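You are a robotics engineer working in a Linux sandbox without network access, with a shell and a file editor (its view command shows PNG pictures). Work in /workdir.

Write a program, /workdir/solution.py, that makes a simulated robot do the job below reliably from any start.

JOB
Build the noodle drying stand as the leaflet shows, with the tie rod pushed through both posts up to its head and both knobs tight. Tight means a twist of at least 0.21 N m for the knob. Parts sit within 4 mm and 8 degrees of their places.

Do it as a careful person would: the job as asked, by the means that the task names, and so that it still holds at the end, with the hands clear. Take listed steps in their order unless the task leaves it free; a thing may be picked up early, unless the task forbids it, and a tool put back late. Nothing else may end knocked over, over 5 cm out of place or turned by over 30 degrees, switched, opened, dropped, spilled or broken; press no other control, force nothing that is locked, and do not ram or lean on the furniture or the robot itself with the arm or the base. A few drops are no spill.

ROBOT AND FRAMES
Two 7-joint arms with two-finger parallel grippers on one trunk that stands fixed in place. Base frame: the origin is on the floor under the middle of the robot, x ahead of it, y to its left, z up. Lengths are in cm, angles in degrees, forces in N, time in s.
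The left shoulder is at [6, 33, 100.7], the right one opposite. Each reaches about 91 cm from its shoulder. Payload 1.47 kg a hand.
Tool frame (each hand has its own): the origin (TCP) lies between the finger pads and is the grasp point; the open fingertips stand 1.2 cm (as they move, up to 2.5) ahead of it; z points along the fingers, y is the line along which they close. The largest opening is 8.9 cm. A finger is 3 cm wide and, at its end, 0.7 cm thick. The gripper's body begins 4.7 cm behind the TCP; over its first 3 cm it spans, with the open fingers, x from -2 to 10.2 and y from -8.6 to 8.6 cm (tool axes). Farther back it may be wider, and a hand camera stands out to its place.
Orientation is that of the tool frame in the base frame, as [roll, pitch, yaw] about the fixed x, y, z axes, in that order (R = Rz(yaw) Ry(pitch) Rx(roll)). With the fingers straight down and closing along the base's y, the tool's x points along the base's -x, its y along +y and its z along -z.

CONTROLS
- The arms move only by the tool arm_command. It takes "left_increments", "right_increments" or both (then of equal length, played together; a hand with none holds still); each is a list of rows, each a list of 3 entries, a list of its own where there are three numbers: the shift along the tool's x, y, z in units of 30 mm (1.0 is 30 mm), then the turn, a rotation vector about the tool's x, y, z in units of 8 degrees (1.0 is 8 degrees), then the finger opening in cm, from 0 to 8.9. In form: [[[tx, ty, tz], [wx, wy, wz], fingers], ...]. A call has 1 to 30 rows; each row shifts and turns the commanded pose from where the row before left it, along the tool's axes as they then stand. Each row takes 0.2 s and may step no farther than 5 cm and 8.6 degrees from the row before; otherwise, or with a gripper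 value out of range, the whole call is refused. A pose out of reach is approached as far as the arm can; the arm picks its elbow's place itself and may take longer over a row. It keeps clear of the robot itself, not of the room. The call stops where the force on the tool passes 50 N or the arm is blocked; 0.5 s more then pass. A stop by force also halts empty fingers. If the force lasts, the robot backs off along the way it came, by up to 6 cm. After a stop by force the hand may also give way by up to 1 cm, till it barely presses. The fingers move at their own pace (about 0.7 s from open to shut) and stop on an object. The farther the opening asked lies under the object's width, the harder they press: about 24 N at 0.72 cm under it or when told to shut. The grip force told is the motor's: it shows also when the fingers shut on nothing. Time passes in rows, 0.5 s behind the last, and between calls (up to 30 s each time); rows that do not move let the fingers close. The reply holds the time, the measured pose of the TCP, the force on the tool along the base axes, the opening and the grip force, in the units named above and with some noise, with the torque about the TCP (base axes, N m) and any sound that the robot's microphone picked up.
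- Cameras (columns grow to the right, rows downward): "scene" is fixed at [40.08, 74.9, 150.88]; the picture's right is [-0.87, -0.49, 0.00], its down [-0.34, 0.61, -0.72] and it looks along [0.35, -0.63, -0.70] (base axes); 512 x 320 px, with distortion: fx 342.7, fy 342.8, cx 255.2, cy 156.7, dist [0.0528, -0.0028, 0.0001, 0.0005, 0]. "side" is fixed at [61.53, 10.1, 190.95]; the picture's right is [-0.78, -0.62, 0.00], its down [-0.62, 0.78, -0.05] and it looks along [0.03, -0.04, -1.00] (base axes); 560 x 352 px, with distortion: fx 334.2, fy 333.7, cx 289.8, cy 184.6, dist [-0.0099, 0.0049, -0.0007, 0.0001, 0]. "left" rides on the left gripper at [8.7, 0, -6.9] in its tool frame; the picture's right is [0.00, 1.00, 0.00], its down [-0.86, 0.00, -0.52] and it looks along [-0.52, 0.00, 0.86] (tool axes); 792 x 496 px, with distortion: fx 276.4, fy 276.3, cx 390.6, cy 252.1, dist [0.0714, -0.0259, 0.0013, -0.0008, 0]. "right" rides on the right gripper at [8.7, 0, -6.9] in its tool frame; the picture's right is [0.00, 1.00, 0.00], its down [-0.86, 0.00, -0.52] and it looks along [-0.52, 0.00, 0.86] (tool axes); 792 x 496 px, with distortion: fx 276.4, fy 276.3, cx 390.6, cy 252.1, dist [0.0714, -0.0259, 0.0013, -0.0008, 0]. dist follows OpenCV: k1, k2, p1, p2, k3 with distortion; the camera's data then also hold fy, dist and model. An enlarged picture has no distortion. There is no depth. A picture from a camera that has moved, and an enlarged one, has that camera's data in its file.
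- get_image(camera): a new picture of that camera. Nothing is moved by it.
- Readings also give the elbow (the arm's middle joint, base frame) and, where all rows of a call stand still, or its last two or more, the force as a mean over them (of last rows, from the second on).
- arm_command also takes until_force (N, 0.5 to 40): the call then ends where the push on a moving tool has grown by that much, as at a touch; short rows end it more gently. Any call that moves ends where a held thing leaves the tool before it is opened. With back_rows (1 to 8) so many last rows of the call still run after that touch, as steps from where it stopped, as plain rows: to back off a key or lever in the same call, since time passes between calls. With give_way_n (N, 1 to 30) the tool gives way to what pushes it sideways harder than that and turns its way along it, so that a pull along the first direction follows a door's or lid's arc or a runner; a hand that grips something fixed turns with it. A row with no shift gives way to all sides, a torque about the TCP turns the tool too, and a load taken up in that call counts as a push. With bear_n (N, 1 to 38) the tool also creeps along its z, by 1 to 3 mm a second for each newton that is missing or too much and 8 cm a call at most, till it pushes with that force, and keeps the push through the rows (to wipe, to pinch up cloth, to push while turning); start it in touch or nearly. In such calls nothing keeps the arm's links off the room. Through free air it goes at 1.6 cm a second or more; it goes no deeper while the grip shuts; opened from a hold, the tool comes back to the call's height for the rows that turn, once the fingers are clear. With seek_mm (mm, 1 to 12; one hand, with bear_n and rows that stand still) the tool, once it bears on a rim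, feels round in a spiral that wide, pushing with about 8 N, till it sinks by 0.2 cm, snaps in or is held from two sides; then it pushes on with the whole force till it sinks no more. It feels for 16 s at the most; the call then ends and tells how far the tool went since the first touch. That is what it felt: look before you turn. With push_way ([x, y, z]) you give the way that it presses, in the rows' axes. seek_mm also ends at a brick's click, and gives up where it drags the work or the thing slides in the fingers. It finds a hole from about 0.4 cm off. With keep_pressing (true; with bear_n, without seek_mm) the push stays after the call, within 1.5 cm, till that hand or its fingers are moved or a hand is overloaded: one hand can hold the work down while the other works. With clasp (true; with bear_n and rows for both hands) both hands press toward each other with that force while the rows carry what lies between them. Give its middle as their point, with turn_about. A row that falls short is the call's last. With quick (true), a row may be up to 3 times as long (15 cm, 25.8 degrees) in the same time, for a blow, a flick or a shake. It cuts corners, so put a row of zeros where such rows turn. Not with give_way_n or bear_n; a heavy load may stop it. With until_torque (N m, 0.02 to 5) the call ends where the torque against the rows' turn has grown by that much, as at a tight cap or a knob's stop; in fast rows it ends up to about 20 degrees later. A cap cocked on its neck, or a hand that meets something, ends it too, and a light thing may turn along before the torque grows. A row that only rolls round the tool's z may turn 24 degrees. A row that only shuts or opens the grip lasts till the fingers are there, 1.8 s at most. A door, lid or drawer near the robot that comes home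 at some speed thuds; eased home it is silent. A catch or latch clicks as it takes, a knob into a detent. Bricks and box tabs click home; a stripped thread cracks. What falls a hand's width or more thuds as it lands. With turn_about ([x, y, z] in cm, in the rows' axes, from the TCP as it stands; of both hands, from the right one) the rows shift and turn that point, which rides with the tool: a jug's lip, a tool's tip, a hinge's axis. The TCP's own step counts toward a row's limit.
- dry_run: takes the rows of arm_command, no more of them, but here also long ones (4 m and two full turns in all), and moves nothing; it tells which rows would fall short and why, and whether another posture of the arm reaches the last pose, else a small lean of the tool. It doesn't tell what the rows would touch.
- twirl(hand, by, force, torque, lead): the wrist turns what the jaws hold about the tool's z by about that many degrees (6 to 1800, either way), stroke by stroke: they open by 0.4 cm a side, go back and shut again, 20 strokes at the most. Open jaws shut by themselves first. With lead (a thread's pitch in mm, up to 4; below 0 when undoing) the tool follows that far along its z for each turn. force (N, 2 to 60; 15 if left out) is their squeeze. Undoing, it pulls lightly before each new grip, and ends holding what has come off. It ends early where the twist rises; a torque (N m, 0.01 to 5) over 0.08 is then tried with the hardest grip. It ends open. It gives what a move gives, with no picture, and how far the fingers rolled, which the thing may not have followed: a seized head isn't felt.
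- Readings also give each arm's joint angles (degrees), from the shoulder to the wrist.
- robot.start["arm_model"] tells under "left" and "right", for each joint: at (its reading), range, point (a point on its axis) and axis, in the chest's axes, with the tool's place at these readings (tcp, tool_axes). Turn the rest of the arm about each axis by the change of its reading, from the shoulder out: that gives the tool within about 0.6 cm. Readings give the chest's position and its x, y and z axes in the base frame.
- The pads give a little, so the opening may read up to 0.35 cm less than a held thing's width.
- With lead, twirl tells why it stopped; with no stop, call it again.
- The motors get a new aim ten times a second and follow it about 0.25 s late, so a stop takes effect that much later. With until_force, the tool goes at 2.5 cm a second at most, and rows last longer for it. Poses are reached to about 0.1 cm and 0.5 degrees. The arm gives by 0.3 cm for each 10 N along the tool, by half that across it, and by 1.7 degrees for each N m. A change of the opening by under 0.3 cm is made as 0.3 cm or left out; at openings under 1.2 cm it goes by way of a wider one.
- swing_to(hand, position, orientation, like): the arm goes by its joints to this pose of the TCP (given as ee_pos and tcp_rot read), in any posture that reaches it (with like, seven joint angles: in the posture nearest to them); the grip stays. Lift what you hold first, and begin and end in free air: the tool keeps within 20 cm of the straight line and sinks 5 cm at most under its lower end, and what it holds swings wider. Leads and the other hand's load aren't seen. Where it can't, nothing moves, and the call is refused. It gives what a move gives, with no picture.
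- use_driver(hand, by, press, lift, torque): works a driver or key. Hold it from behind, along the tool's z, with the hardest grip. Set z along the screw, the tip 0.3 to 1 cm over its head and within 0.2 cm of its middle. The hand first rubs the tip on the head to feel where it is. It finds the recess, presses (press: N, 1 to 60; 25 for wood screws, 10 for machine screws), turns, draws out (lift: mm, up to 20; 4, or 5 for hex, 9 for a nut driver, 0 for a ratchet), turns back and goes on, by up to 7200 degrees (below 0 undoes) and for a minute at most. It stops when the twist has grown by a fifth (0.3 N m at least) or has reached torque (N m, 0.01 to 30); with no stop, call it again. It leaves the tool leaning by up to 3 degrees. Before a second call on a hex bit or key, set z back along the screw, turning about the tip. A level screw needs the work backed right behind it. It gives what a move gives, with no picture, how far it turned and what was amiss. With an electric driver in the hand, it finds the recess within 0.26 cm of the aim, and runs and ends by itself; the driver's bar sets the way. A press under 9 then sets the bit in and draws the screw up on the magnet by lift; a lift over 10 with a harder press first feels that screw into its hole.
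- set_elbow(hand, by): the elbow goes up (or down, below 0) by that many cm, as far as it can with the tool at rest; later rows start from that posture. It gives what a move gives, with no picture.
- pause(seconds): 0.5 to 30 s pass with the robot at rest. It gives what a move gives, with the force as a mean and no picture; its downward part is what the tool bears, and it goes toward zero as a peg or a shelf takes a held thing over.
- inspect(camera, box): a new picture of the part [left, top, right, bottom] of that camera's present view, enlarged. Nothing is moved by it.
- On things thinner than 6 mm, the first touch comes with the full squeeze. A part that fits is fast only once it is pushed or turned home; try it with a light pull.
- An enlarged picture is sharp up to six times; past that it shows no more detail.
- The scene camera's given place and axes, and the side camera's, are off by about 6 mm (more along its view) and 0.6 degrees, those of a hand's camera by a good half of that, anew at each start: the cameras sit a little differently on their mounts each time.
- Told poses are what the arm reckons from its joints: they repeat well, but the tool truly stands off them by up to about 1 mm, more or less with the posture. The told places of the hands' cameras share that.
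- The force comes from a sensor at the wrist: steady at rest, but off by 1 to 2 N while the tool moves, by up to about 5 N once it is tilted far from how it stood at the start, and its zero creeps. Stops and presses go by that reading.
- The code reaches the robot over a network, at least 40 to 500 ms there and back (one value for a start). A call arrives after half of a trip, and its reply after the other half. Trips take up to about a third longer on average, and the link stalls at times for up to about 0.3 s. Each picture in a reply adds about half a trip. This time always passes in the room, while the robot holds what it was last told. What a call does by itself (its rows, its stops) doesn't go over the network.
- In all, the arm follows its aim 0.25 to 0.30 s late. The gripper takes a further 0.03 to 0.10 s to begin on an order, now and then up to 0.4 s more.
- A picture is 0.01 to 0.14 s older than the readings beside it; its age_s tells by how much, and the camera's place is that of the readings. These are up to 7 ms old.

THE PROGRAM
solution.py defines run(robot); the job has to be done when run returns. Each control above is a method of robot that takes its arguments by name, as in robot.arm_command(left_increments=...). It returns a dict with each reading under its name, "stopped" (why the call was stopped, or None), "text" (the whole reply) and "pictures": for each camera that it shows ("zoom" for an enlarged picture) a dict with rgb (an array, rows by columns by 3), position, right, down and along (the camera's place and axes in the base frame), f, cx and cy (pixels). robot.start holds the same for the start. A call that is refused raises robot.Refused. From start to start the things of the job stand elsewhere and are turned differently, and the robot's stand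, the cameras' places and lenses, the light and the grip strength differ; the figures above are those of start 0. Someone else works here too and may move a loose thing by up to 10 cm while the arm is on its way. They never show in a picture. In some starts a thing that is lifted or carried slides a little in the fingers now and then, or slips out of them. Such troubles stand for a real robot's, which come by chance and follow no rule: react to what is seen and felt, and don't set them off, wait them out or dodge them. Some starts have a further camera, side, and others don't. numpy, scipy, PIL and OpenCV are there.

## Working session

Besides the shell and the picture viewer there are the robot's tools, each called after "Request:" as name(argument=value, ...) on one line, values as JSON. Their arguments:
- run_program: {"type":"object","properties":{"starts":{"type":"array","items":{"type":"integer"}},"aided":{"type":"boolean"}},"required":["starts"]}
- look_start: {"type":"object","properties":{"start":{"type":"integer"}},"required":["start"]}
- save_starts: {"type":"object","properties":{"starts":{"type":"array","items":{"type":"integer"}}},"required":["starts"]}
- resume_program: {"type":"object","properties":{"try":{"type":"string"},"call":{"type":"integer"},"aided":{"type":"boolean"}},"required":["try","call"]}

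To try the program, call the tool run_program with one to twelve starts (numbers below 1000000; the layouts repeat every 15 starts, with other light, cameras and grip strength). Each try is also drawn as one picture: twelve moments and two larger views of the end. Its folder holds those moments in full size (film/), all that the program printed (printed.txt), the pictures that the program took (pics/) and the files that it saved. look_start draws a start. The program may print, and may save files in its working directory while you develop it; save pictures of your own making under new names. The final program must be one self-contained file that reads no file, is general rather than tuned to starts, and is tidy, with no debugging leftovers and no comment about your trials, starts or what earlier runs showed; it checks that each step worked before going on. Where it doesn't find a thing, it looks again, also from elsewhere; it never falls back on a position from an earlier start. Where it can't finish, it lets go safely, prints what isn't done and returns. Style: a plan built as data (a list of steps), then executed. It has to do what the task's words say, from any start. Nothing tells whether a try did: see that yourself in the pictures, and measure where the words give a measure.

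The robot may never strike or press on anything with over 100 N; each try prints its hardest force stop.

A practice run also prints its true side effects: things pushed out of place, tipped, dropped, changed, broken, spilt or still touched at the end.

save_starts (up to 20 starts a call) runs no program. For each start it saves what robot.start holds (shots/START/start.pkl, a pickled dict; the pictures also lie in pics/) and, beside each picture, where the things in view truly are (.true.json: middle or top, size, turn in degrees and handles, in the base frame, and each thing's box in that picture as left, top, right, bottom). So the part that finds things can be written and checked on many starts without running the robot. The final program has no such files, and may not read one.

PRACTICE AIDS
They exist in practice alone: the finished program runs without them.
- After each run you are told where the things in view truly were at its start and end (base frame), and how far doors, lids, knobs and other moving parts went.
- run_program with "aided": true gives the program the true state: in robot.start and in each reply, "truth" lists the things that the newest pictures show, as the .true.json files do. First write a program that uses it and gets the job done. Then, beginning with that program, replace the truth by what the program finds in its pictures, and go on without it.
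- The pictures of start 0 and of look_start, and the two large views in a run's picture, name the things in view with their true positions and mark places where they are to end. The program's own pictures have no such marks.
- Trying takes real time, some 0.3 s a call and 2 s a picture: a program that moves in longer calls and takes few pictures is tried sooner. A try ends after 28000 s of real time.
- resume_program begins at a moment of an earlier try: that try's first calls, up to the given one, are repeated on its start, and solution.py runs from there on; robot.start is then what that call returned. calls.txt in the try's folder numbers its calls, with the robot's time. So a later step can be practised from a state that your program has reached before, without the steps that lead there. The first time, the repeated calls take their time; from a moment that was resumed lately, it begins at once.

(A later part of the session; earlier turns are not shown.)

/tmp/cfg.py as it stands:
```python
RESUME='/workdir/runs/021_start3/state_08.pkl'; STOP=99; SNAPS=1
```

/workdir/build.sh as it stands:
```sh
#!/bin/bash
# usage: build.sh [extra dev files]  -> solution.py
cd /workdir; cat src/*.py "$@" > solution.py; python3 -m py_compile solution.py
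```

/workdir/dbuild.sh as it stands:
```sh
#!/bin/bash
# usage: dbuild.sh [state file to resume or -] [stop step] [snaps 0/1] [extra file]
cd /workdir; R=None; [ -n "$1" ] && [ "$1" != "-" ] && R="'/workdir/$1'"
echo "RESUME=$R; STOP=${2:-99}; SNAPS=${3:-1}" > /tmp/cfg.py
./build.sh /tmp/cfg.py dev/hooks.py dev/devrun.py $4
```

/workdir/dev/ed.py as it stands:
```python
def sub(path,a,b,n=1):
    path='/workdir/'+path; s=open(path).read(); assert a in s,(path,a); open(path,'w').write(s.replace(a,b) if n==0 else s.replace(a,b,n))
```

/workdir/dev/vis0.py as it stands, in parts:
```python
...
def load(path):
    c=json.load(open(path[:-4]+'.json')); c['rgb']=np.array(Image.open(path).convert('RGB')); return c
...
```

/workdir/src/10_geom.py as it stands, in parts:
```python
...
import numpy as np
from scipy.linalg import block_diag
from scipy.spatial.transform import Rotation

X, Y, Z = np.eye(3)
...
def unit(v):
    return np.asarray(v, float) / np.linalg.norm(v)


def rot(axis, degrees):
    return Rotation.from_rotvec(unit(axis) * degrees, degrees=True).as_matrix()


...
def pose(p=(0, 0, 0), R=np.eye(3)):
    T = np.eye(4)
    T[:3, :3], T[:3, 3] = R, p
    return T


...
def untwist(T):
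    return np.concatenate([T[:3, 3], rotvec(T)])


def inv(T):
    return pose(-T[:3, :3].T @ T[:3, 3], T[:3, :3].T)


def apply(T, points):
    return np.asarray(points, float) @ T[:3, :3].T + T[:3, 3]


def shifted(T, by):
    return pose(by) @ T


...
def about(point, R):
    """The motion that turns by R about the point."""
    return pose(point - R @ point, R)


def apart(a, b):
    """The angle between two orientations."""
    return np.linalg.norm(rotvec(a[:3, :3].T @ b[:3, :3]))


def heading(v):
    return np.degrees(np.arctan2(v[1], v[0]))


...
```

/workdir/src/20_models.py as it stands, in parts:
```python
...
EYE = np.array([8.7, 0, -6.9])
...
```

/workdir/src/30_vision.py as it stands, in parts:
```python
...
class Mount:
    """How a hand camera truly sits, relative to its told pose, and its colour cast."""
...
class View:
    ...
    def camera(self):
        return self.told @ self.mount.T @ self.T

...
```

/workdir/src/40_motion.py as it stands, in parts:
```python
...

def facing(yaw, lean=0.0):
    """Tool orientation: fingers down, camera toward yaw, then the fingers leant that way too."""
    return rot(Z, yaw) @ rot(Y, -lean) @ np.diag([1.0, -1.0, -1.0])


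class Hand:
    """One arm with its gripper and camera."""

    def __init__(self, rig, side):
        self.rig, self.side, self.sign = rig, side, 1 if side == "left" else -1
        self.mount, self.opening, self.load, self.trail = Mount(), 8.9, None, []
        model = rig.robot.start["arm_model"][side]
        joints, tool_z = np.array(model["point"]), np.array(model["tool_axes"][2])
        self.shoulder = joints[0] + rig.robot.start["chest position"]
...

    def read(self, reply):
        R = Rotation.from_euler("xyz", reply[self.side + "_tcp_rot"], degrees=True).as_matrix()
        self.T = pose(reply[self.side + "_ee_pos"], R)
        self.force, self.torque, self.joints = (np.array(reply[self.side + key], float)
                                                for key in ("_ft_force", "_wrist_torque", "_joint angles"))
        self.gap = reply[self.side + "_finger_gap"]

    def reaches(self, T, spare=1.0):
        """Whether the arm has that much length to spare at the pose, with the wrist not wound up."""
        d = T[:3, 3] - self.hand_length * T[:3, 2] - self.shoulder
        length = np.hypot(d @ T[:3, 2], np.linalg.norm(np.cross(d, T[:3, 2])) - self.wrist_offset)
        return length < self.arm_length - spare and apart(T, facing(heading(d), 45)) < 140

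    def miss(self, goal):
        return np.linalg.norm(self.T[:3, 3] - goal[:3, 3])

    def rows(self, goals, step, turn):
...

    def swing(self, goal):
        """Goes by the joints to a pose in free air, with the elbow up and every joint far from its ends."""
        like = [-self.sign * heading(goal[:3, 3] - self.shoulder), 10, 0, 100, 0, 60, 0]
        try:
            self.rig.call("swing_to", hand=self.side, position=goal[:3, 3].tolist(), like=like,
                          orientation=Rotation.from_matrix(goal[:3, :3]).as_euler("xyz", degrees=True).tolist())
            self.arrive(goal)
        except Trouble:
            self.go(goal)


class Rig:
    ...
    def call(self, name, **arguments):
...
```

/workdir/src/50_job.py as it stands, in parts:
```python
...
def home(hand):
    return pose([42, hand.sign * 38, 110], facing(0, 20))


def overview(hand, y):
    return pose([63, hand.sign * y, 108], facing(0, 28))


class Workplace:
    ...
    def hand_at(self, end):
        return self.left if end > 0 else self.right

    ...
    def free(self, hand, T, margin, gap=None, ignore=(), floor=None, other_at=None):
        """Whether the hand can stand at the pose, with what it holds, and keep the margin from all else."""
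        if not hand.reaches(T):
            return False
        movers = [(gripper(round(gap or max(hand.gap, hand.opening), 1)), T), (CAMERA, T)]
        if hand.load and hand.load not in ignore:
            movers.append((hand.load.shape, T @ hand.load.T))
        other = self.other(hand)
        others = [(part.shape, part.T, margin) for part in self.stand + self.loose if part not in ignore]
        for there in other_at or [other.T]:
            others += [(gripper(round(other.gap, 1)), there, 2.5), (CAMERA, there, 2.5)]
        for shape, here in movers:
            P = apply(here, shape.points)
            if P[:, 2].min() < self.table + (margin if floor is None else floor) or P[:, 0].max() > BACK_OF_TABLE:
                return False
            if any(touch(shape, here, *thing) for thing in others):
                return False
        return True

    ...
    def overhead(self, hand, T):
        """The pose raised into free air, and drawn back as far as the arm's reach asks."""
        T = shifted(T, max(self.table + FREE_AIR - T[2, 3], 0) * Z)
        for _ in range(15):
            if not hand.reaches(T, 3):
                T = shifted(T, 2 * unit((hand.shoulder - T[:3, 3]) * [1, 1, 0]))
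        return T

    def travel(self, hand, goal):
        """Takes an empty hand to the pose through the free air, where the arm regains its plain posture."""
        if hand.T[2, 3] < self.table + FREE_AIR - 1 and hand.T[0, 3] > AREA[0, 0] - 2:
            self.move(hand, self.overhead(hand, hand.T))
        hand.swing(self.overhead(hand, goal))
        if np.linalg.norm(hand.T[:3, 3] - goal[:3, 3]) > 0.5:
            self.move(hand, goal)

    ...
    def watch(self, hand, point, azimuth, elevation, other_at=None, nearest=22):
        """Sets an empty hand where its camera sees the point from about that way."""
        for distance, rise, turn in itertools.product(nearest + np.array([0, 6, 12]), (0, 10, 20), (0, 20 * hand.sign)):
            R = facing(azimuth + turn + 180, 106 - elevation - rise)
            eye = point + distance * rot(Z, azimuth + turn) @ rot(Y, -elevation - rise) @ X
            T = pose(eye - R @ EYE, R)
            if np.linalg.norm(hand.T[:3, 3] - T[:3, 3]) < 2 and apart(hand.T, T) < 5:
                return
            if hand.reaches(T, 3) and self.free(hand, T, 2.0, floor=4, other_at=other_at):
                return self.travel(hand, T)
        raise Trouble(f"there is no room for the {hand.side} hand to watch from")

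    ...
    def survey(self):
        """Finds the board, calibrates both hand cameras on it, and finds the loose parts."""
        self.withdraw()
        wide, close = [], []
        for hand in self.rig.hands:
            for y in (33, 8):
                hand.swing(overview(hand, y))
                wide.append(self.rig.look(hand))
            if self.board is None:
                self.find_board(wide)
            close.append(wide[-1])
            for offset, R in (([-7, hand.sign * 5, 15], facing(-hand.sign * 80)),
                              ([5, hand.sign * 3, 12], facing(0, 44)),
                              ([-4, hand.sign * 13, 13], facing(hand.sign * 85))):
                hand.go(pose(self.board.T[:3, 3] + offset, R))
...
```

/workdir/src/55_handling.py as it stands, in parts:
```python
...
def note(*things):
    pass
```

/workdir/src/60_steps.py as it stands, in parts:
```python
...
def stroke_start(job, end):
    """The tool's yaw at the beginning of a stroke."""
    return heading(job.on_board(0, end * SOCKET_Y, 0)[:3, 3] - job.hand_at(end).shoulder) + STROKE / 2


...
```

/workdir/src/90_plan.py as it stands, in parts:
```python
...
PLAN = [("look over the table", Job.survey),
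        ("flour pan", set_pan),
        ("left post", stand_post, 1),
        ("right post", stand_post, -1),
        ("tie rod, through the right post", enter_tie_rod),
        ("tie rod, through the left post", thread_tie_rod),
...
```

```bash
cd /workdir && python3 - <<'E'
import sys; sys.path.insert(0,'dev')
from ed import sub
sub('src/10_geom.py','''    return Rotation.from_rotvec(unit(axis) * degrees, degrees=True).as_matrix()
''','''    return cv2.Rodrigues(unit(axis) * np.radians(degrees))[0]
''')
sub('src/10_geom.py','''from scipy.linalg import block_diag
''','''from scipy.linalg import block_diag
from scipy.optimize import least_squares
''')
s=open('src/40_motion.py').read()
a=s.index('class Hand:'); b=s.index('    def read(self, reply):')
s=s[:a]+'''class Arm:
    """An arm's joints and lengths."""

    def __init__(self, model, chest):
        self.points, self.axes, self.zero = np.add(model["point"], chest), model["axis"], np.array(model["at"])
        self.tool = pose(np.add(model["tcp"], chest), np.transpose(model["tool_axes"]))
        self.low, self.high = np.transpose(model["range"])
        self.shoulder, elbow, wrist = self.points[[0, 3, 4]]
        self.length = np.linalg.norm(elbow - self.shoulder) + np.linalg.norm(wrist - elbow)
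        self.wrist = apply(inv(self.tool), wrist)

    def reaches(self, T, spare=1.0):
        """Whether the arm has that much length to spare at the pose, with the wrist not wound up."""
        d = T[:3, 3] + self.wrist[2] * T[:3, 2] - self.shoulder
        length = np.hypot(d @ T[:3, 2], np.linalg.norm(np.cross(d, T[:3, 2])) - np.hypot(*self.wrist[:2]))
        return length < self.length - spare and apart(T, facing(heading(d), 45)) < 140

    def tool_at(self, joints):
        T = np.eye(4)
        for point, axis, turn in zip(self.points, self.axes, joints - self.zero):
            T = T @ about(point, rot(axis, turn))
        return T @ self.tool

    def posture(self, first, last):
        """Joint angles for the first pose from which the last is reached with the elbow up
        and every joint far from its ends."""
        def solve(goal, seed):
            def misfit(joints):
                strain = (2 * joints - self.low - self.high) / (self.high - self.low)
                return np.r_[untwist(inv(goal) @ self.tool_at(joints)), strain * [0.5, 0.5, 1.5, 0.5, 1, 1, 1]]
            return least_squares(misfit, seed, bounds=(self.low, self.high), ftol=1e-3, x_scale=30)

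        turn = -np.sign(self.shoulder[1]) * heading(last[:3, 3] - self.shoulder)
        ends = [solve(last, [turn, 20, 0, 100, roll, bend, -roll])
                for roll, bend in ((0, 60), (0, -40), (90, 50), (-90, 50))]
        cost, joints = min(((end.cost + start.cost, start.x) for end in ends for start in [solve(first, end.x)]),
                           key=lambda option: option[0])
        return joints


class Hand:
    """One arm with its gripper and camera."""

    def __init__(self, rig, side):
        self.rig, self.side, self.sign = rig, side, 1 if side == "left" else -1
        self.mount, self.opening, self.load = Mount(), 8.9, None
        self.arm = Arm(rig.robot.start["arm_model"][side], rig.robot.start["chest position"])

'''+s[b:]
a=s.index('    def reaches(self, T, spare=1.0):',s.index('class Hand:')); b=s.index('    def miss(self, goal):')
s=s[:a]+s[b:]
s=s.replace('''    def swing(self, goal):
        """Goes by the joints to a pose in free air, with the elbow up and every joint far from its ends."""
        like = [-self.sign * heading(goal[:3, 3] - self.shoulder), 10, 0, 100, 0, 60, 0]
''','''    def swing(self, goal, next_goal):
        """Goes by the joints to a pose in free air, in a posture that suits the pose to come."""
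        like = self.arm.posture(goal, next_goal).tolist()
''')
open('src/40_motion.py','w').write(s)
import re
for f in ('50_job','55_handling','60_steps'):
    s=open(f'src/{f}.py').read()
    s=s.replace('hand.reaches(','hand.arm.reaches(').replace('hand.shoulder','hand.arm.shoulder').replace('hand_at(end).shoulder','hand_at(end).arm.shoulder')
    s=s.replace('hand.swing(self.overhead(hand, goal))','hand.swing(self.overhead(hand, goal), goal)').replace('hand.swing(overview(hand, y))','self.travel(hand, overview(hand, y))')
    open(f'src/{f}.py','w').write(s)
E
cat > /tmp/t.py <<'E'
import glob,pickle,time
for f in sorted(glob.glob('/workdir/src/[1-4]*.py')): exec(open(f).read())
np.set_printoptions(precision=1,suppress=True,linewidth=170)
d=pickle.load(open('/workdir/shots/0/start.pkl','rb'))
A={s:Arm(d['arm_model'][s],d['chest position']) for s in ('left','right')}
def W(point,az,el,dist):
    R=facing(az+180,106-el); eye=np.array(point)+dist*rot(Z,az)@rot(Y,-el)@X
    return pose(eye-R@EYE,R)
def show(n,s,T):
    up=shifted(T,max(108-T[2,3],0)*Z); t=time.time(); q=A[s].posture(up,T); t=time.time()-t; q2=A[s].posture(T,T)
    print(n,s,T[:3,3],q,untwist(inv(up)@A[s].tool_at(q)).round(1).max(),q2,'%.2fs'%t)
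show('home','left',pose([42,38,110],facing(0,20)))
show('knobwatch','right',W([70,13.4,96],-125,10,28))
show('knobwatch','right',W([70,13.4,96],-110,20,34))
show('knobwatch','left',W([71,-12,96],125,10,28))
show('barwatch','left',W([70,13.4,94],135,0,22))
show('barwatch','left',W([71,-12,94],135,0,22))
show('tiewatch','left',W([71,-15,84],170,20,22))
show('postwatch','left',W([71,13,80],100,35,22))
show('postwatch','left',W([71,-12,80],130,35,22))
show('rod','left',pose([74,30,77],facing(-90,50)))
show('rod','left',pose([80,0,97],facing(-90,50)))
show('rod','left',pose([61,0,97],facing(-90,50)))
E
python3 /tmp/t.py
```

```text
home left [ 42.  38. 110.] [ -5.  -38.4  -3.5 135.1   0.7  63.5  -8.3] -0.0 [ -5.  -38.4  -3.5 135.1   0.7  63.5  -8.3] 0.10s
knobwatch right [58.6 -2.8 92.9] [ -7.4  29.5  23.  123.6 -46.8 -67.8  12.4] -0.0 [-16.4  59.   34.2 119.8 -52.  -69.5 -12.9] 0.16s
knobwatch right [ 61.2 -10.7  98.5] [-16.5  36.6  17.   96.2 -88.7 -67.8  47.2] -0.0 [-19.3  47.8  20.6  99.4 -88.2 -65.9  32.8] 0.12s
knobwatch left [59.6  4.2 92.9] [-12.3  31.2  26.2 122.  -50.  -66.4  12.8] 0.0 [-12.3  56.6  27.2 117.2 -52.7 -72.7  -6.5] 0.19s
barwatch left [60.8 22.6 87.5] [-45.3  41.2  40.8 125.1 -62.2 -73.6   5.4] 0.0 [-52.8  86.9  44.8 110.9 -86.  -61.3 -15. ] 0.19s
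barwatch left [61.8 -2.8 87.5] [ 11.9  40.   17.1 113.1 -22.6 -75.9   0.2] 0.0 [ 10.9  74.4  19.9  95.  -31.7 -86.5 -10.8] 0.13s
tiewatch left [ 56.8 -12.5  82.4] [ 74.2  38.  -17.4  95.3  70.  -52.2 -38.6] -0.0 [ 72.8  73.1 -18.1  86.5  63.6 -60.7 -10.3] 0.22s
postwatch left [68.5 27.1 82.1] [ -36.1   32.    28.4   82.2   57.7   79.9 -108.1] 0.0 [ -39.5   57.6   34.9   86.8   48.1   62.6 -127.6] 0.21s
postwatch left [61.8 -1.  82.1] [ -3.8  18.9  21.  112.5 -66.3 -32.   43.3] 0.0 [  2.9  54.1  19.  115.7 -34.2 -52.7  -6.5] 0.20s
rod left [74. 30. 77.] [-22.   61.8  39.7  23.2  16.2 101.  -87.1] 1.3 [ -25.2   72.2   28.9   52.    22.2   72.2 -112. ] 0.15s
rod left [80.  0. 97.] [  4.   64.7  40.4  23.   11.2  78.2 -72.3] 5.0 [  4.9  72.8  38.6  23.1  12.1  73.4 -78.5] 0.15s
rod left [61.  0. 97.] [  3.1  19.6  17.   88.4  47.4  63.2 -90.4] -0.0 [   0.6   25.2   21.2   97.7   50.7   52.3 -101.6] 0.15s
```

```bash
cd /workdir && sed -i 's/hand.shoulder/hand.arm.shoulder/g' dev/e10.py && ./dbuild.sh runs/021_start3/state_08.pkl 99 1 dev/e10.py
```

```text
(no output)
```

Request:
resume_program(try="021_start3", call=230, aided=true)

```text
start 3: the program ran to its end; ended at 431 s after 12 calls; force stops 0; side effects: dr knob1 is still touched; picture: runs/025_start3/film.png
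truly, at the start (base frame, cm): base board middle [70.7, 0.8, 75.7], turned -88.0 degrees; post middle [70.9, -19.6, 75.1], turned -83.0 degrees; notched bar middle [72.2, -31.3, 75.0], turned -89.0 degrees; post middle [68.3, -26.2, 75.1], turned -85.0 degrees; notched bar middle [74.6, -39.1, 75.0], turned -91.0 degrees; tie rod middle [72.2, -45.6, 75.8], turned -99.0 degrees; drying rod middle [76.0, 44.5, 75.8], turned -107.0 degrees; drying rod middle [74.8, 40.5, 75.8], turned -107.0 degrees; drying rod middle [73.6, 36.5, 75.8], turned -107.0 degrees; drying rod middle [72.4, 32.4, 75.8], turned -107.0 degrees; drying rod middle [71.2, 28.4, 75.8], turned -107.0 degrees; drying rod middle [69.9, 24.3, 75.8], turned -107.0 degrees; flour pan middle [88.0, 3.7, 75.1], turned -87.0 degrees; knob middle [58.6, 10.7, 75.1], turned -98.0 degrees; knob middle [56.5, -1.0, 75.1], turned -82.0 degrees
truly, at the end (base frame, cm): base board middle [70.7, 0.8, 75.7], turned -88.0 degrees; post middle [70.1, 13.5, 86.1], turned -87.0 degrees; notched bar middle [70.1, 13.4, 94.9], turned -87.0 degrees; post middle [71.2, -12.3, 86.1], turned -87.0 degrees; notched bar middle [71.3, -12.3, 94.9], turned -87.0 degrees; tie rod middle [70.7, 0.2, 84.3], turned 3.0 degrees; drying rod middle [76.0, 44.5, 75.8], turned -107.0 degrees; drying rod middle [74.8, 40.5, 75.8], turned -107.0 degrees; drying rod middle [73.6, 36.5, 75.8], turned -107.0 degrees; drying rod middle [72.4, 32.4, 75.8], turned -107.0 degrees; drying rod middle [71.2, 28.4, 75.8], turned -107.0 degrees; drying rod middle [69.9, 24.3, 75.8], turned -107.0 degrees; flour pan middle [70.6, 0.6, 78.0], turned -88.0 degrees; knob middle [70.1, 13.8, 101.1], turned -36.0 degrees; knob middle [56.5, -1.0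, 75.1], turned -82.0 degrees; rod holder middle [73.0, 34.4, 74.9], turned -107.0 degrees
step 8 left knob, started from call 230
, end)
    ~~~~~~~~~~^^^^^^^^^^
  File "solution.py", line 1254, in watch_knob
    job.watch(job.other(hand), top[:3, 3], -end * 125, 10, busy, 28)
    ~~~~~~~~~^^^^^^^^^^^^^^^^^^^^^^^^^^^^^^^^^^^^^^^^^^^^^^^^^^^^^^^
  File "solution.py", line 813, in watch
    return self.travel(hand, T)
           ~~~~~~~~~~~^^^^^^^^^
  File "solution.py", line 796, in travel
    self.move(hand, goal)
    ~~~~~~~~~^^^^^^^^^^^^
  File "solution.py", line 769, in move
    return hand.go(goal)
           ~~~~~~~^^^^^^
  File "solution.py", line 638, in go
    raise Trouble(f"the {self.side} hand could not get to {goals[0][:3, 3].round(1)}")
<run_path>.Trouble: the right hand could not get to [53.9  2.4 92.8]
```

```bash
cd /workdir && cat runs/025_start3/log.txt | cut -c1-520 | sed -n 2,14p; cat >> /tmp/t.py <<'E'
print()
for el in (10,20,30):
  for dist in (28,34,40):
    for az in (-125,-145,-110): show(f'{el} {dist} {az}','right',W([70,13.4,96],az,el,dist))
E
python3 /tmp/t.py | tail -27
```

```text
  #231 408s swing l [ 54.66   3.59 108.07] f [-1.3  0.   0.6] tq [ 0.04 -0.16  0.03] gap 0.0 q [ 24   2   8 102  -4  56  11]   
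  #232 410s arm_c l [54.68  3.76 85.44] f [-0.9 -0.3  1. ] tq [ 0.06 -0.1   0.03] gap 4.0 q [ 29  16   2 123  -9  20  16] 6  
* measure knob 0.88 123 [ 0.01 -0.05 -0.    0.   -0.   -0.  ] | est-true [-0.04  0.05  0.13] knob yaw -98.0 tilt 0
  #234 413s arm_c l [57.78 11.15 81.33] f [-0.5  0.2  0.9] tq [ 0.   -0.04  0.  ] gap 4.0 q [ 18  21   4 126  -5  14   4] 8  
* measure knob 0.77 205 [-0.02  0.02 -0.08  0.   -0.   -0.  ] | est-true [-0.03  0.07  0.05] knob yaw -98.0 tilt 0
  #236 415s arm_c l [57.83 11.13 79.85] f [-0.4 -0.1  0.8] tq [ 0.04 -0.03  0.02] gap 4.0 q [ 19  23   4 126  -5  11   4] 1  
  #237 417s arm_c l [57.82 11.18 77.3 ] f [-0.7 -0.1  0.7] tq [ 0.04 -0.07  0.01] gap 4.0 q [ 20  27   3 126  -6   8   4] 6 {'until_force': 5} 
  #238 418s arm_c l [57.8  11.15 77.33] f [-0.7  0.2  0.9] tq [ 0.01 -0.06  0.01] gap 2.87 q [ 20  27   3 126  -6   8   4] 1  
  #239 419s arm_c l [57.79 11.11 81.32] f [-1.1  0.2  0.3] tq [ 0.   -0.14  0.01] gap 2.87 q [ 19  21   4 126  -5  14   4] 3  
  #240 424s arm_c l [ 69.44  13.27 103.24] f [-0.6  0.3  1. ] tq [-0.09 -0.05 -0.03] gap 2.87 q [ 25  31  -3  68 -17  72  66] 18  
  #241 429s swing r [ 53.8    2.58 107.95] f [ 0.1 -0.4 -0.4] tq [ 0.02 -0.02  0.08] gap 3.43 q [ 123  -29  -82  136 -175   49  148]   
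  #242 431s arm_c r [ 53.7    2.7  105.55] f [ 0.  -0.3 -0.2] tq [0.   0.01 0.05] gap 3.43 q [  95   -1  -57  137 -175   52  176] 4  ['right hand out of reach, approached as far as the arm can: row 1 (row 1: joint 5, 7 at its end (1 is at the shoulder); short by 1.4 cm and 1.0 degrees)']
Traceback (most recent call last):
10 28 -125 right [58.6 -2.8 92.9] [ -7.4  29.5  23.  123.6 -46.8 -67.8  12.4] -0.0 [-16.4  59.   34.2 119.8 -52.  -69.5 -12.9] 0.16s
10 28 -145 right [53.8  2.  92.9] [ 35.2  20.2   2.3 136.9   2.4 -73.1  -1.7] 0.0 [ 35.7  48.1   1.5 127.8   1.6 -91.8  -1.3] 0.15s
10 28 -110 right [63.2 -5.2 92.9] [-12.4  45.8  22.4  91.8 -78.8 -67.4  37.8] -0.0 [-12.8  66.2  23.7  88.  -81.1 -68.8  21.9] 0.15s
10 34 -125 right [55.3 -7.7 94. ] [-11.7  23.5  20.1 132.8 -51.2 -73.8  14. ] -0.0 [-20.1  51.9  29.8 129.8 -55.3 -75.7 -11.2] 0.22s
10 34 -145 right [48.9 -1.3 94. ] [ 35.1  13.    2.7 149.1   2.8 -78.1  -1.5] 0.0 [ 76.2  54.3 -41.4 141.4  15.1 -95.   33.4] 0.27s
10 34 -110 right [ 61.2 -10.8  94. ] [-20.8  42.6  24.2  98.5 -82.9 -71.3  37. ] -0.0 [-21.7  62.2  25.6  95.8 -86.5 -70.7  21.2] 0.14s
10 40 -125 right [ 51.9 -12.5  95. ] [-18.1  18.6  18.4 140.4 -57.4 -79.1  15. ] -0.0 [-34.7  50.   35.1 139.3 -63.3 -73.9 -14.4] 0.19s
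10 40 -145 right [44.1 -4.7 95. ] [ 35.1   5.7   3.3 160.7   3.4 -82.4  -1.1] 0.0 [ 97.6  69.7 -59.7 155.   23.2 -95.   59.4] 0.25s
10 40 -110 right [ 59.2 -16.3  95. ] [-29.3  40.6  26.  102.7 -88.1 -75.   37.3] -0.0 [-28.5  58.5  24.8 100.8 -91.2 -74.3  22.2] 0.15s
20 28 -125 right [58.5 -3.  96.4] [ -6.   21.6  18.3 124.2 -53.6 -57.6  23.1] -0.0 [ -7.4  39.6  21.9 125.5 -48.1 -64.5   3. ] 0.19s
20 28 -145 right [53.6  1.9 96.4] [ 34.9  10.9   2.8 140.5   3.2 -57.4  -2.1] 0.0 [ 35.7  32.    1.8 137.4   2.3 -75.4  -1.4] 0.20s
20 28 -110 right [63.1 -5.4 96.4] [-11.3  40.4  18.7  89.9 -87.1 -62.1  48.8] -0.0 [-12.8  53.5  20.8  93.1 -84.5 -62.   31.6] 0.10s
20 34 -125 right [55.3 -7.6 98.5] [-10.9  15.7  16.3 132.5 -58.1 -63.3  24.4] -0.0 [-16.1  32.1  23.7 135.  -53.4 -67.    4.4] 0.13s
20 34 -145 right [49.  -1.3 98.5] [ 34.5   2.5   3.5 152.    3.5 -60.6  -1.7] 0.0 [ 35.7  23.    2.1 149.8   2.8 -78.8  -1.2] 0.25s
20 34 -110 right [ 61.2 -10.7  98.5] [-16.5  36.6  17.   96.2 -88.7 -67.8  47.2] -0.0 [-19.3  47.8  20.6  99.4 -88.2 -65.9  32.8] 0.12s
20 40 -125 right [ 52.  -12.2 100.5] [-12.7  10.6  10.1 139.3 -64.  -69.4  26.1] -0.0 [-22.   24.1  21.2 142.2 -60.4 -70.9   8.7] 0.13s
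20 40 -145 right [ 44.4  -4.6 100.5] [ 33.9  -6.7   4.7 163.1   4.  -62.4  -1.1] 0.0 [ 35.8  13.1   2.7 161.6   3.5 -80.7  -0.9] 0.17s
20 40 -110 right [ 59.3 -16.  100.5] [  -8.3    5.1    2.9  122.9   95.7   75.9 -128.3] 0.0 [ -12.8   13.1    7.5  124.7   97.    76.  -138.3] 0.13s
30 28 -125 right [58.7 -2.7 99.9] [ -4.7  16.7  15.2 119.7 -66.7 -46.6  38.9] -0.0 [ -8.   26.8  20.8 125.6 -55.2 -50.1  18.2] 0.13s
30 28 -145 right [53.9  2.1 99.9] [ 34.6   3.7   3.2 140.    4.4 -39.7  -2.9] 0.0 [ 35.5  16.8   2.2 140.9   3.3 -53.8  -1.9] 0.14s
30 28 -110 right [63.3 -5.1 99.9] [   4.5   10.8    7.4  110.3   92.7   55.1 -118.3] 0.0 [   3.6   17.7    8.3  113.1   98.3   55.6 -130. ] 0.10s
30 34 -125 right [ 55.7  -7.  102.9] [ -6.   10.8  10.2 127.4 -69.7 -52.6  39.4] -0.0 [ -9.7  17.1  15.3 131.7 -62.8 -54.4  26.4] 0.11s
30 34 -145 right [ 49.6  -0.9 102.9] [ 33.5  -5.2   4.6 150.5   4.3 -41.3  -2.1] 0.0 [ 34.8   4.1   3.3 151.7   3.9 -51.8  -1.9] 0.24s
30 34 -110 right [ 61.5 -10.  102.9] [   0.9    6.3    4.3  115.8   90.6   61.1 -119.3] 0.0 [  -0.6   10.6    6.   118.    93.7   60.9 -126.6] 0.11s
30 40 -125 right [ 52.8 -11.2 105.9] [ -7.7   5.7   5.1 133.8 -74.1 -58.3  39.8] -0.0 [ -9.6   8.2   7.4 135.9 -71.4 -59.   34.5] 0.12s
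30 40 -145 right [ 45.4  -3.8 105.9] [ 32.2 -15.3   5.9 160.5   3.8 -41.3  -0.6] 0.0 [ 33.1 -10.9   5.3 161.3   4.1 -46.4  -1.1] 0.15s
30 40 -110 right [ 59.7 -14.8 105.9] [  -3.5    2.9    1.8  119.9   87.5   67.2 -120. ] 0.0 [  -4.5    4.6    2.8  121.    88.6   67.  -123. ] 0.10s
```

```bash
cd /workdir && cat > dev/e11.py <<'E'

def probe(job):
    def W(point,az,el,dist):
        R=facing(az+180,106-el); eye=np.array(point)+dist*rot(Z,az)@rot(Y,-el)@X
        return pose(eye-R@EYE,R)
    hand=job.right
    for el,dist,az in ((10,28,-145),(10,28,-125),(20,28,-145),(30,28,-145),(20,34,-110),(30,28,-110),(0,22,-135),(35,22,-100)):
        T=W([70,13.4,96],az,el,dist); up=shifted(T,max(108-T[2,3],0)*Z)
        like=hand.arm.posture(up,T)
        hand.swing(up,T); note(el,dist,az,'like',like.round(),'got',hand.joints)
        r=job.rig.call('dry_run',right_increments=hand.rows([T],4,8)); note(r['text'][:600])
        hand.swing(home(hand),home(hand))
PLAN[:]=[('probe',probe)]
E
./dbuild.sh - 99 0 dev/e11.py
```

```text
(no output)
```

Request:
run_program(starts=[3])

```text
start 3: the program ran to its end; ended at 66 s after 24 calls; force stops 0; side effects: none; picture: runs/026_start3/film.png
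truly, at the start (base frame, cm): base board middle [70.7, 0.8, 75.7], turned -88.0 degrees; post middle [70.9, -19.6, 75.1], turned -83.0 degrees; notched bar middle [72.2, -31.3, 75.0], turned -89.0 degrees; post middle [68.3, -26.2, 75.1], turned -85.0 degrees; notched bar middle [74.6, -39.1, 75.0], turned -91.0 degrees; tie rod middle [72.2, -45.6, 75.8], turned -99.0 degrees; drying rod middle [76.0, 44.5, 75.8], turned -107.0 degrees; drying rod middle [74.8, 40.5, 75.8], turned -107.0 degrees; drying rod middle [73.6, 36.5, 75.8], turned -107.0 degrees; drying rod middle [72.4, 32.4, 75.8], turned -107.0 degrees; drying rod middle [71.2, 28.4, 75.8], turned -107.0 degrees; drying rod middle [69.9, 24.3, 75.8], turned -107.0 degrees; flour pan middle [88.0, 3.7, 75.1], turned -87.0 degrees; knob middle [58.6, 10.7, 75.1], turned -98.0 degrees; knob middle [56.5, -1.0, 75.1], turned -82.0 degrees
truly, at the end (base frame, cm): base board middle [70.7, 0.8, 75.7], turned -88.0 degrees; post middle [70.9, -19.6, 75.1], turned -83.0 degrees; notched bar middle [72.2, -31.3, 75.0], turned -89.0 degrees; post middle [68.3, -26.2, 75.1], turned -85.0 degrees; notched bar middle [74.6, -39.1, 75.0], turned -91.0 degrees; tie rod middle [72.2, -45.6, 75.8], turned -99.0 degrees; drying rod middle [76.0, 44.5, 75.8], turned -107.0 degrees; drying rod middle [74.8, 40.5, 75.8], turned -107.0 degrees; drying rod middle [73.6, 36.5, 75.8], turned -107.0 degrees; drying rod middle [72.4, 32.4, 75.8], turned -107.0 degrees; drying rod middle [71.2, 28.4, 75.8], turned -107.0 degrees; drying rod middle [69.9, 24.3, 75.8], turned -107.0 degrees; flour pan middle [88.0, 3.7, 75.1], turned -87.0 degrees; knob middle [58.6, 10.7, 75.1], turned -98.0 degrees; knob middle [56.5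, -1.0, 75.1], turned -82.0 degrees
step 0 probe from call 0
end at call 24
```

```bash
cd /workdir && grep '^\*' -A3 runs/026_start3/log.txt | grep -v '^  #' | cut -c1-400
```

```text
* 10 28 -145 like [ 35.  20.   2. 137.   2. -73.  -2.] got [  54.3   -3.9  -16.7  135.9 -175.5   48.3  175.5]
* right hand would fall short: row 1, 2, 3, 4 (row 1: joint 5, 7 at its end (1 is at the shoulder); short by 0.6 cm and 0.0 degrees; another posture of the arm reaches the last pose)
* 10 28 -125 like [ -9.  30.  25. 124. -47. -67.  12.] got [  18.7    2.8   -0.3  130.3  136.    59.2 -149.3]
* every row is in reach
* 20 28 -145 like [ 35.  11.   3. 140.   3. -57.  -2.] got [102.8  67.7 -97.1 136.8 -20.4 -67.9  79.4]
* every row is in reach
* 30 28 -145 like [ 35.   4.   3. 140.   5. -40.  -3.] got [ 30.2   3.6   8.  140.1   5.2 -39.8  -3.6]
* every row is in reach
* 20 34 -110 like [-16.  37.  17.  96. -89. -68.  47.] got [ 24.9  42.3 -38.8  94.2 -65.  -91.9  54.5]
* every row is in reach
* 30 28 -110 like [   5.   11.    7.  110.   93.   55. -118.] got [   5.3   10.9    6.4  110.2   92.5   55.4 -117.8]
* every row is in reach
* 0 22 -135 like [ 19.  39.  11. 113. -19. -77.   2.] got [-37.8  40.1  74.5 120.9 154.6  51.6 160.8]
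* every row is in reach
* 35 22 -100 like [  -3.   26.   21.   89.   72.   56. -106.] got [  -3.1   26.5   20.7   88.9   72.4   56.2 -106.2]
* every row is in reach
```

```bash
cd /workdir && python3 - <<'E'
import sys; sys.path.insert(0,'dev')
from ed import sub
s=open('src/40_motion.py').read()
a=s.index('    def posture(self, first, last):'); b=s.index('class Hand:')
s=s[:a]+'''    def posture(self, first, last):
        """Joint angles for the first pose from which the last is reached with the elbow up and every joint
        far from its ends; and whether both poses can be had that way."""
        def solve(goal, seed):
            def misfit(joints):
                return np.r_[untwist(inv(goal) @ self.tool_at(joints)), (joints - PLAIN_POSTURE) / JOINT_EASE]
            return least_squares(misfit, seed, bounds=(self.low, self.high), ftol=1e-3, x_scale=30)

        turn = -np.sign(self.shoulder[1]) * heading(last[:3, 3] - self.shoulder)
        ends = [solve(last, [turn, 20, 0, 100, roll, 50, -roll]) for roll in (0, 110, -110)]
        start, end = min(((solve(first, end.x), end) for end in ends), key=lambda pair: pair[0].cost + pair[1].cost)
        return start.x, np.abs(np.r_[start.fun[:6], end.fun[:6]]).max() < 0.2


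'''+s[b:]
s=s.replace('''        self.low, self.high = np.transpose(model["range"])
''','''        self.low, self.high = np.transpose(model["range"]) + [[22], [-22]]
        self.low[5] = -45       # bent back farther, the camera would meet the forearm
''')
s=s.replace('like = self.arm.posture(goal, next_goal).tolist()','like = self.arm.posture(goal, next_goal)[0].tolist()')
s=s.replace('''def facing(yaw''','''PLAIN_POSTURE, JOINT_EASE = np.array([0, 10, 0, 100, 0, 45, 0]), np.array([350, 240, 120, 200, 180, 140, 180])


def facing(yaw''')
open('src/40_motion.py','w').write(s)
sub('src/50_job.py','''            if hand.arm.reaches(T, 3) and self.free(hand, T, 2.0, floor=4, other_at=other_at):
''','''            if self.free(hand, T, 2.0, floor=4, other_at=other_at) and hand.arm.posture(self.overhead(hand, T), T)[1]:
''')
E
sed -i 's/q=A\[s\].posture(up,T)/q,ok=A[s].posture(up,T)/; s/q2=A\[s\].posture(T,T)/q2=(A[s].posture(T,T)[0],ok)/' /tmp/t.py; python3 /tmp/t.py | sed 's/array//'
```

```text
home left [ 42.  38. 110.] [ -5.1 -38.4  -3.4 135.1   0.7  63.5  -8.3] -0.0 (([ -5.1, -38.4,  -3.4, 135.1,   0.7,  63.5,  -8.3]), np.True_) 0.07s
knobwatch right [58.6 -2.8 92.9] [-44.1  54.7  70.4 130.  -44.5 -45.  -21.3] -0.0 (([-40.7,  82.9,  61. , 125.7, -55.2, -45. , -40.3]), np.True_) 0.10s
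knobwatch right [ 61.2 -10.7  98.5] [  -4.6    8.3    7.   118.9   99.9   69.2 -128.4] 0.0 (([  -6.2,   18.5,    8.5,  120.8,  102.6,   70.8, -140.9]), np.True_) 0.09s
knobwatch left [59.6  4.2 92.9] [-44.5  53.3  67.7 127.6 -49.8 -45.  -15.1] 0.0 (([-41.1,  81. ,  59.2, 123.3, -59.5, -45. , -34. ]), np.True_) 0.12s
barwatch left [60.8 22.6 87.5] [  -8.2    3.7   -0.1  138.   128.9   82.  -149.9] -0.0 (([  30.3,   48.7,  -38. ,  133.4,  149.7,  118.8, -153. ]), np.True_) 0.13s
barwatch left [61.8 -2.8 87.5] [-30.8  96.   92.1 121.6 -21.6 -45.  -81.2] 0.5 (([-28.8,  96. ,  65.9, 105.4, -57.2, -45. , -44. ]), np.False_) 0.07s
tiewatch left [ 56.8 -12.5  82.4] [ 85.9  41.3 -33.5  96.5  74.5 -45.  -34.2] -0.0 (([ 89. ,  81.4, -40. ,  89.2,  76.2, -45. ,  -0.2]), np.True_) 0.19s
postwatch left [68.5 27.1 82.1] [ -36.5   32.1   29.1   82.2   57.4   79.7 -108. ] 0.0 (([ -39.1,   57.4,   34.4,   86.8,   48.5,   62.9, -127.8]), np.True_) 0.13s
postwatch left [61.8 -1.  82.1] [ -6.1  19.1  23.7 112.7 -66.  -31.3  42.4] 0.0 (([-14.4,  61.7,  40.7, 118.8, -28.1, -45. , -29.3]), np.True_) 0.12s
rod left [74. 30. 77.] [-22.   62.2  41.1  22.7  14.8 101.2 -86.8] 1.3 (([ -25.1,   72.2,   28.5,   52. ,   22.5,   72.3, -112.1]), np.False_) 0.11s
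rod left [80.  0. 97.] [  4.9  64.4  35.6  22.5  15.8  78.6 -73.1] 5.0 (([  5.8,  72.5,  33.7,  22.6,  17. ,  73.9, -79.3]), np.False_) 0.08s
rod left [61.  0. 97.] [  2.9  19.6  17.3  88.4  47.3  63.1 -90.3] -0.0 (([   0.8,   25.2,   21. ,   97.7,   50.8,   52.3, -101.6]), np.True_) 0.09s

10 28 -125 right [58.6 -2.8 92.9] [-44.1  54.7  70.4 130.  -44.5 -45.  -21.3] -0.0 (([-40.7,  82.9,  61. , 125.7, -55.2, -45. , -40.3]), np.True_) 0.10s
10 28 -145 right [53.8  2.  92.9] [ -73.4   16.4  122.5  135.3 -153.    47.6  145.9] 3.0 (([115.7,  96. , -76.3, 131.5,  26.1, -45. ,  77.6]), np.False_) 0.15s
10 28 -110 right [63.2 -5.2 92.9] [ -35.    61.5   58.1   91.8 -102.6  -45.    38.2] -0.0 (([ -33. ,   82.6,   55.1,   87. , -110.4,  -45. ,   25.7]), np.True_) 0.13s
10 34 -125 right [55.3 -7.7 94. ] [  10.4   -5.5    2.1  140.2  131.4   63.5 -147.4] 0.0 (([  59.9,   24.4,  -49.4,  142.9,  143.3,   91.5, -153. ]), np.True_) 0.12s
10 34 -145 right [48.9 -1.3 94. ] [ 100.9  -37.7  -51.6  148.3 -153.    50.7  130.6] 3.6 (([ 135.3,  -15. ,  -80.1,  154.4, -153. ,   74.1,  153. ]), np.False_) 0.12s
10 34 -110 right [ 61.2 -10.8  94. ] [  -6.    12.     7.1  120.6  107.8   78.  -135.8] -0.0 (([ -13.7,   30.6,   14.8,  119.3,  105.9,   79.4, -152.9]), np.True_) 0.10s
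10 40 -125 right [ 51.9 -12.5  95. ] [102.9 -82.1 -88.1 154.7 -23.4 -25.5 -61.4] -0.0 (([ 106. ,  -94. , -114.2,  148.8,  -55.7,  -26.8,  -56.8]), np.True_) 0.17s
10 40 -145 right [44.1 -4.7 95. ] [  91.7  -50.2  -45.2  159.  -153.    50.   125.1] 3.4 (([ 116.1,  -16.6,  -60.7,  159. , -153. ,   73.1,  153. ]), np.False_) 0.15s
10 40 -110 right [ 59.2 -16.3  95. ] [ -12.3    9.     5.2  124.7  102.7   84.4 -135.1] 0.0 (([ -21.8,   26.9,   15.1,  123.6,   99.8,   83.6, -151.5]), np.True_) 0.12s
20 28 -125 right [58.5 -3.  96.4] [  18.    -0.5    2.3  127.5  127.7   45.8 -140.7] 0.0 (([  35.5,   13.2,  -17.6,  131.5,  136.5,   60.6, -153. ]), np.True_) 0.09s
20 28 -145 right [53.6  1.9 96.4] [ -53.6   68.2  103.7  134.8 -153.    47.4   93. ] 1.5 (([ -27.4,    9.9,   75.6,  136.9, -153. ,   49. ,  153. ]), np.False_) 0.14s
20 28 -110 right [63.1 -5.4 96.4] [   3.3   12.6    6.2  113.3  103.7   63.3 -128.4] -0.0 (([ -30.5,   63.7,   46.5,   92.6, -103.1,  -45. ,   33.5]), np.True_) 0.10s
20 34 -125 right [55.3 -7.6 98.5] [  10.7   -8.9    4.1  137.1  123.1   50.4 -138.2] 0.0 (([  12.4,    2.9,    0.7,  140.3,  129.7,   59.9, -152.5]), np.True_) 0.10s
20 34 -145 right [49.  -1.3 98.5] [ 116.7  -72.6  -71.7  146.4 -153.    49.8   92.1] 1.0 (([ 111. ,  -31.7,  -64.7,  149.1, -153. ,   50.1,  133.9]), np.False_) 0.13s
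20 34 -110 right [ 61.2 -10.7  98.5] [  -4.6    8.3    7.   118.9   99.9   69.2 -128.4] 0.0 (([  -6.2,   18.5,    8.5,  120.8,  102.6,   70.8, -140.9]), np.True_) 0.09s
20 40 -125 right [ 52.  -12.2 100.5] [   4.9  -17.2    2.9  145.5  116.9   55.5 -134.9] 0.0 (([   5. ,   -7.3,    1.4,  148.3,  122.2,   62.2, -147.7]), np.True_) 0.10s
20 40 -145 right [ 44.4  -4.6 100.5] [ 106.4  -77.   -68.3  157.1 -153.    50.1   91.6] 0.1 (([ 103.2,  -60.4,  -64.5,  159. , -153. ,   49.6,  108.8]), np.False_) 0.12s
20 40 -110 right [ 59.3 -16.  100.5] [  -8.1    5.1    2.7  123.    95.7   75.9 -128.3] 0.0 (([ -12.3,   13.1,    7. ,  124.7,   97.1,   76.1, -138.3]), np.True_) 0.09s
30 28 -125 right [58.7 -2.7 99.9] [  20.5   -1.1    2.9  123.2  114.7   34.1 -127.5] 0.0 (([  23. ,    6.3,   -1.1,  126.5,  125.3,   40.5, -141.8]), np.True_) 0.10s
30 28 -145 right [53.9  2.1 99.9] [ -52.4   66.4  103.5  131.8 -140.1   45.6   84.9] -0.0 (([ -50.3,   70.2,   94.3,  134.8, -153. ,   47.5,   91.5]), np.False_) 0.09s
30 28 -110 right [63.3 -5.1 99.9] [   5.6   10.8    6.1  110.3   92.9   55.3 -118.3] 0.0 (([   4.2,   17.7,    7.7,  113.2,   98.4,   55.7, -130. ]), np.True_) 0.08s
30 34 -125 right [ 55.7  -7.  102.9] [  14.1   -9.3    4.5  132.3  111.4   38.5 -126. ] 0.0 (([  14.3,   -4.5,    3.6,  134.6,  118.3,   41.8, -135.9]), np.True_) 0.09s
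30 34 -145 right [ 49.6  -0.9 102.9] [-47.2 -77.1  71.6 142.2 138.1  48.5 -76.2] 0.0 (([-47.4, -79.9,  79. , 144.6, 148.2,  48.6, -80. ]), np.True_) 0.11s
30 34 -110 right [ 61.5 -10.  102.9] [   1.1    6.3    4.1  115.8   90.6   61.2 -119.3] 0.0 (([  -0.3,   10.6,    5.7,  118. ,   93.7,   61. , -126.6]), np.True_) 0.06s
30 40 -125 right [ 52.8 -11.2 105.9] [   9.9  -17.4    2.8  140.4  106.5   43.3 -123.6] 0.0 (([   9. ,  -15.4,    3.4,  141.6,  109.4,   44.6, -127.8]), np.True_) 0.12s
30 40 -145 right [ 45.4  -3.8 105.9] [-32.9 -68.9  65.3 150.2 135.   40.7 -84.1] 0.0 (([-33.3, -69. ,  68.5, 151.4, 140. ,  41. , -87.1]), np.True_) 0.11s
30 40 -110 right [ 59.7 -14.8 105.9] [  -3.4    2.9    1.7  119.9   87.5   67.2 -120. ] 0.0 (([  -4.3,    4.5,    2.6,  121. ,   88.6,   67. , -123. ]), np.True_) 0.06s
```

```bash
cd /workdir && python3 - <<'E'
import sys; sys.path.insert(0,'dev')
from ed import sub
sub('src/50_job.py','''        for distance, rise, turn in itertools.product(nearest + np.array([0, 6, 12]), (0, 10, 20), (0, 20 * hand.sign)):
            R = facing(azimuth + turn + 180, 106 - elevation - rise)
            eye = point + distance * rot''','''        for farther, rise, turn in itertools.product((0, 6, 12), (0, 10, 20), (0, 20 * hand.sign, -15 * hand.sign)):
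            R = facing(azimuth + turn + 180, 106 - elevation - rise)
            eye = point + (nearest + farther) * rot''')
sub('src/60_steps.py','-end * 125, 10, busy, 28)','-end * 120, 20, busy, 28)')
E
./dbuild.sh runs/021_start3/state_08.pkl 99 1 dev/e10.py
```

```text
(no output)
```

Request:
resume_program(try="021_start3", call=230, aided=true)

```text
start 3: the program ran to its end; ended at 690 s after 164 calls; force stops 0; side effects: none; picture: runs/027_start3/film.png
truly, at the start (base frame, cm): base board middle [70.7, 0.8, 75.7], turned -88.0 degrees; post middle [70.9, -19.6, 75.1], turned -83.0 degrees; notched bar middle [72.2, -31.3, 75.0], turned -89.0 degrees; post middle [68.3, -26.2, 75.1], turned -85.0 degrees; notched bar middle [74.6, -39.1, 75.0], turned -91.0 degrees; tie rod middle [72.2, -45.6, 75.8], turned -99.0 degrees; drying rod middle [76.0, 44.5, 75.8], turned -107.0 degrees; drying rod middle [74.8, 40.5, 75.8], turned -107.0 degrees; drying rod middle [73.6, 36.5, 75.8], turned -107.0 degrees; drying rod middle [72.4, 32.4, 75.8], turned -107.0 degrees; drying rod middle [71.2, 28.4, 75.8], turned -107.0 degrees; drying rod middle [69.9, 24.3, 75.8], turned -107.0 degrees; flour pan middle [88.0, 3.7, 75.1], turned -87.0 degrees; knob middle [58.6, 10.7, 75.1], turned -98.0 degrees; knob middle [56.5, -1.0, 75.1], turned -82.0 degrees
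truly, at the end (base frame, cm): base board middle [70.7, 0.8, 75.7], turned -88.0 degrees; post middle [70.1, 13.7, 86.1], turned -89.0 degrees; notched bar middle [70.1, 13.8, 94.9], turned -90.0 degrees; post middle [71.2, -12.2, 86.1], turned -88.0 degrees; notched bar middle [71.2, -12.3, 94.9], turned -88.0 degrees; tie rod middle [70.6, 0.2, 84.4], turned 2.0 degrees; drying rod middle [76.0, 44.5, 75.8], turned -107.0 degrees; drying rod middle [74.8, 40.5, 75.8], turned -107.0 degrees; drying rod middle [73.6, 36.5, 75.8], turned -107.0 degrees; drying rod middle [72.4, 32.4, 75.8], turned -107.0 degrees; drying rod middle [71.2, 28.4, 75.8], turned -107.0 degrees; drying rod middle [69.9, 24.3, 75.8], turned -107.0 degrees; flour pan middle [70.6, 0.6, 78.0], turned -88.0 degrees; knob middle [70.1, 13.7, 97.0], turned -52.0 degrees; knob middle [56.5, -1.0, 75.1], turned -82.0 degrees; rod holder middle [73.0, 34.4, 74.9], turned -107.0 degrees
step 8 left knob, started from call 230
step 9 knob test from call 261
end at call 394
```

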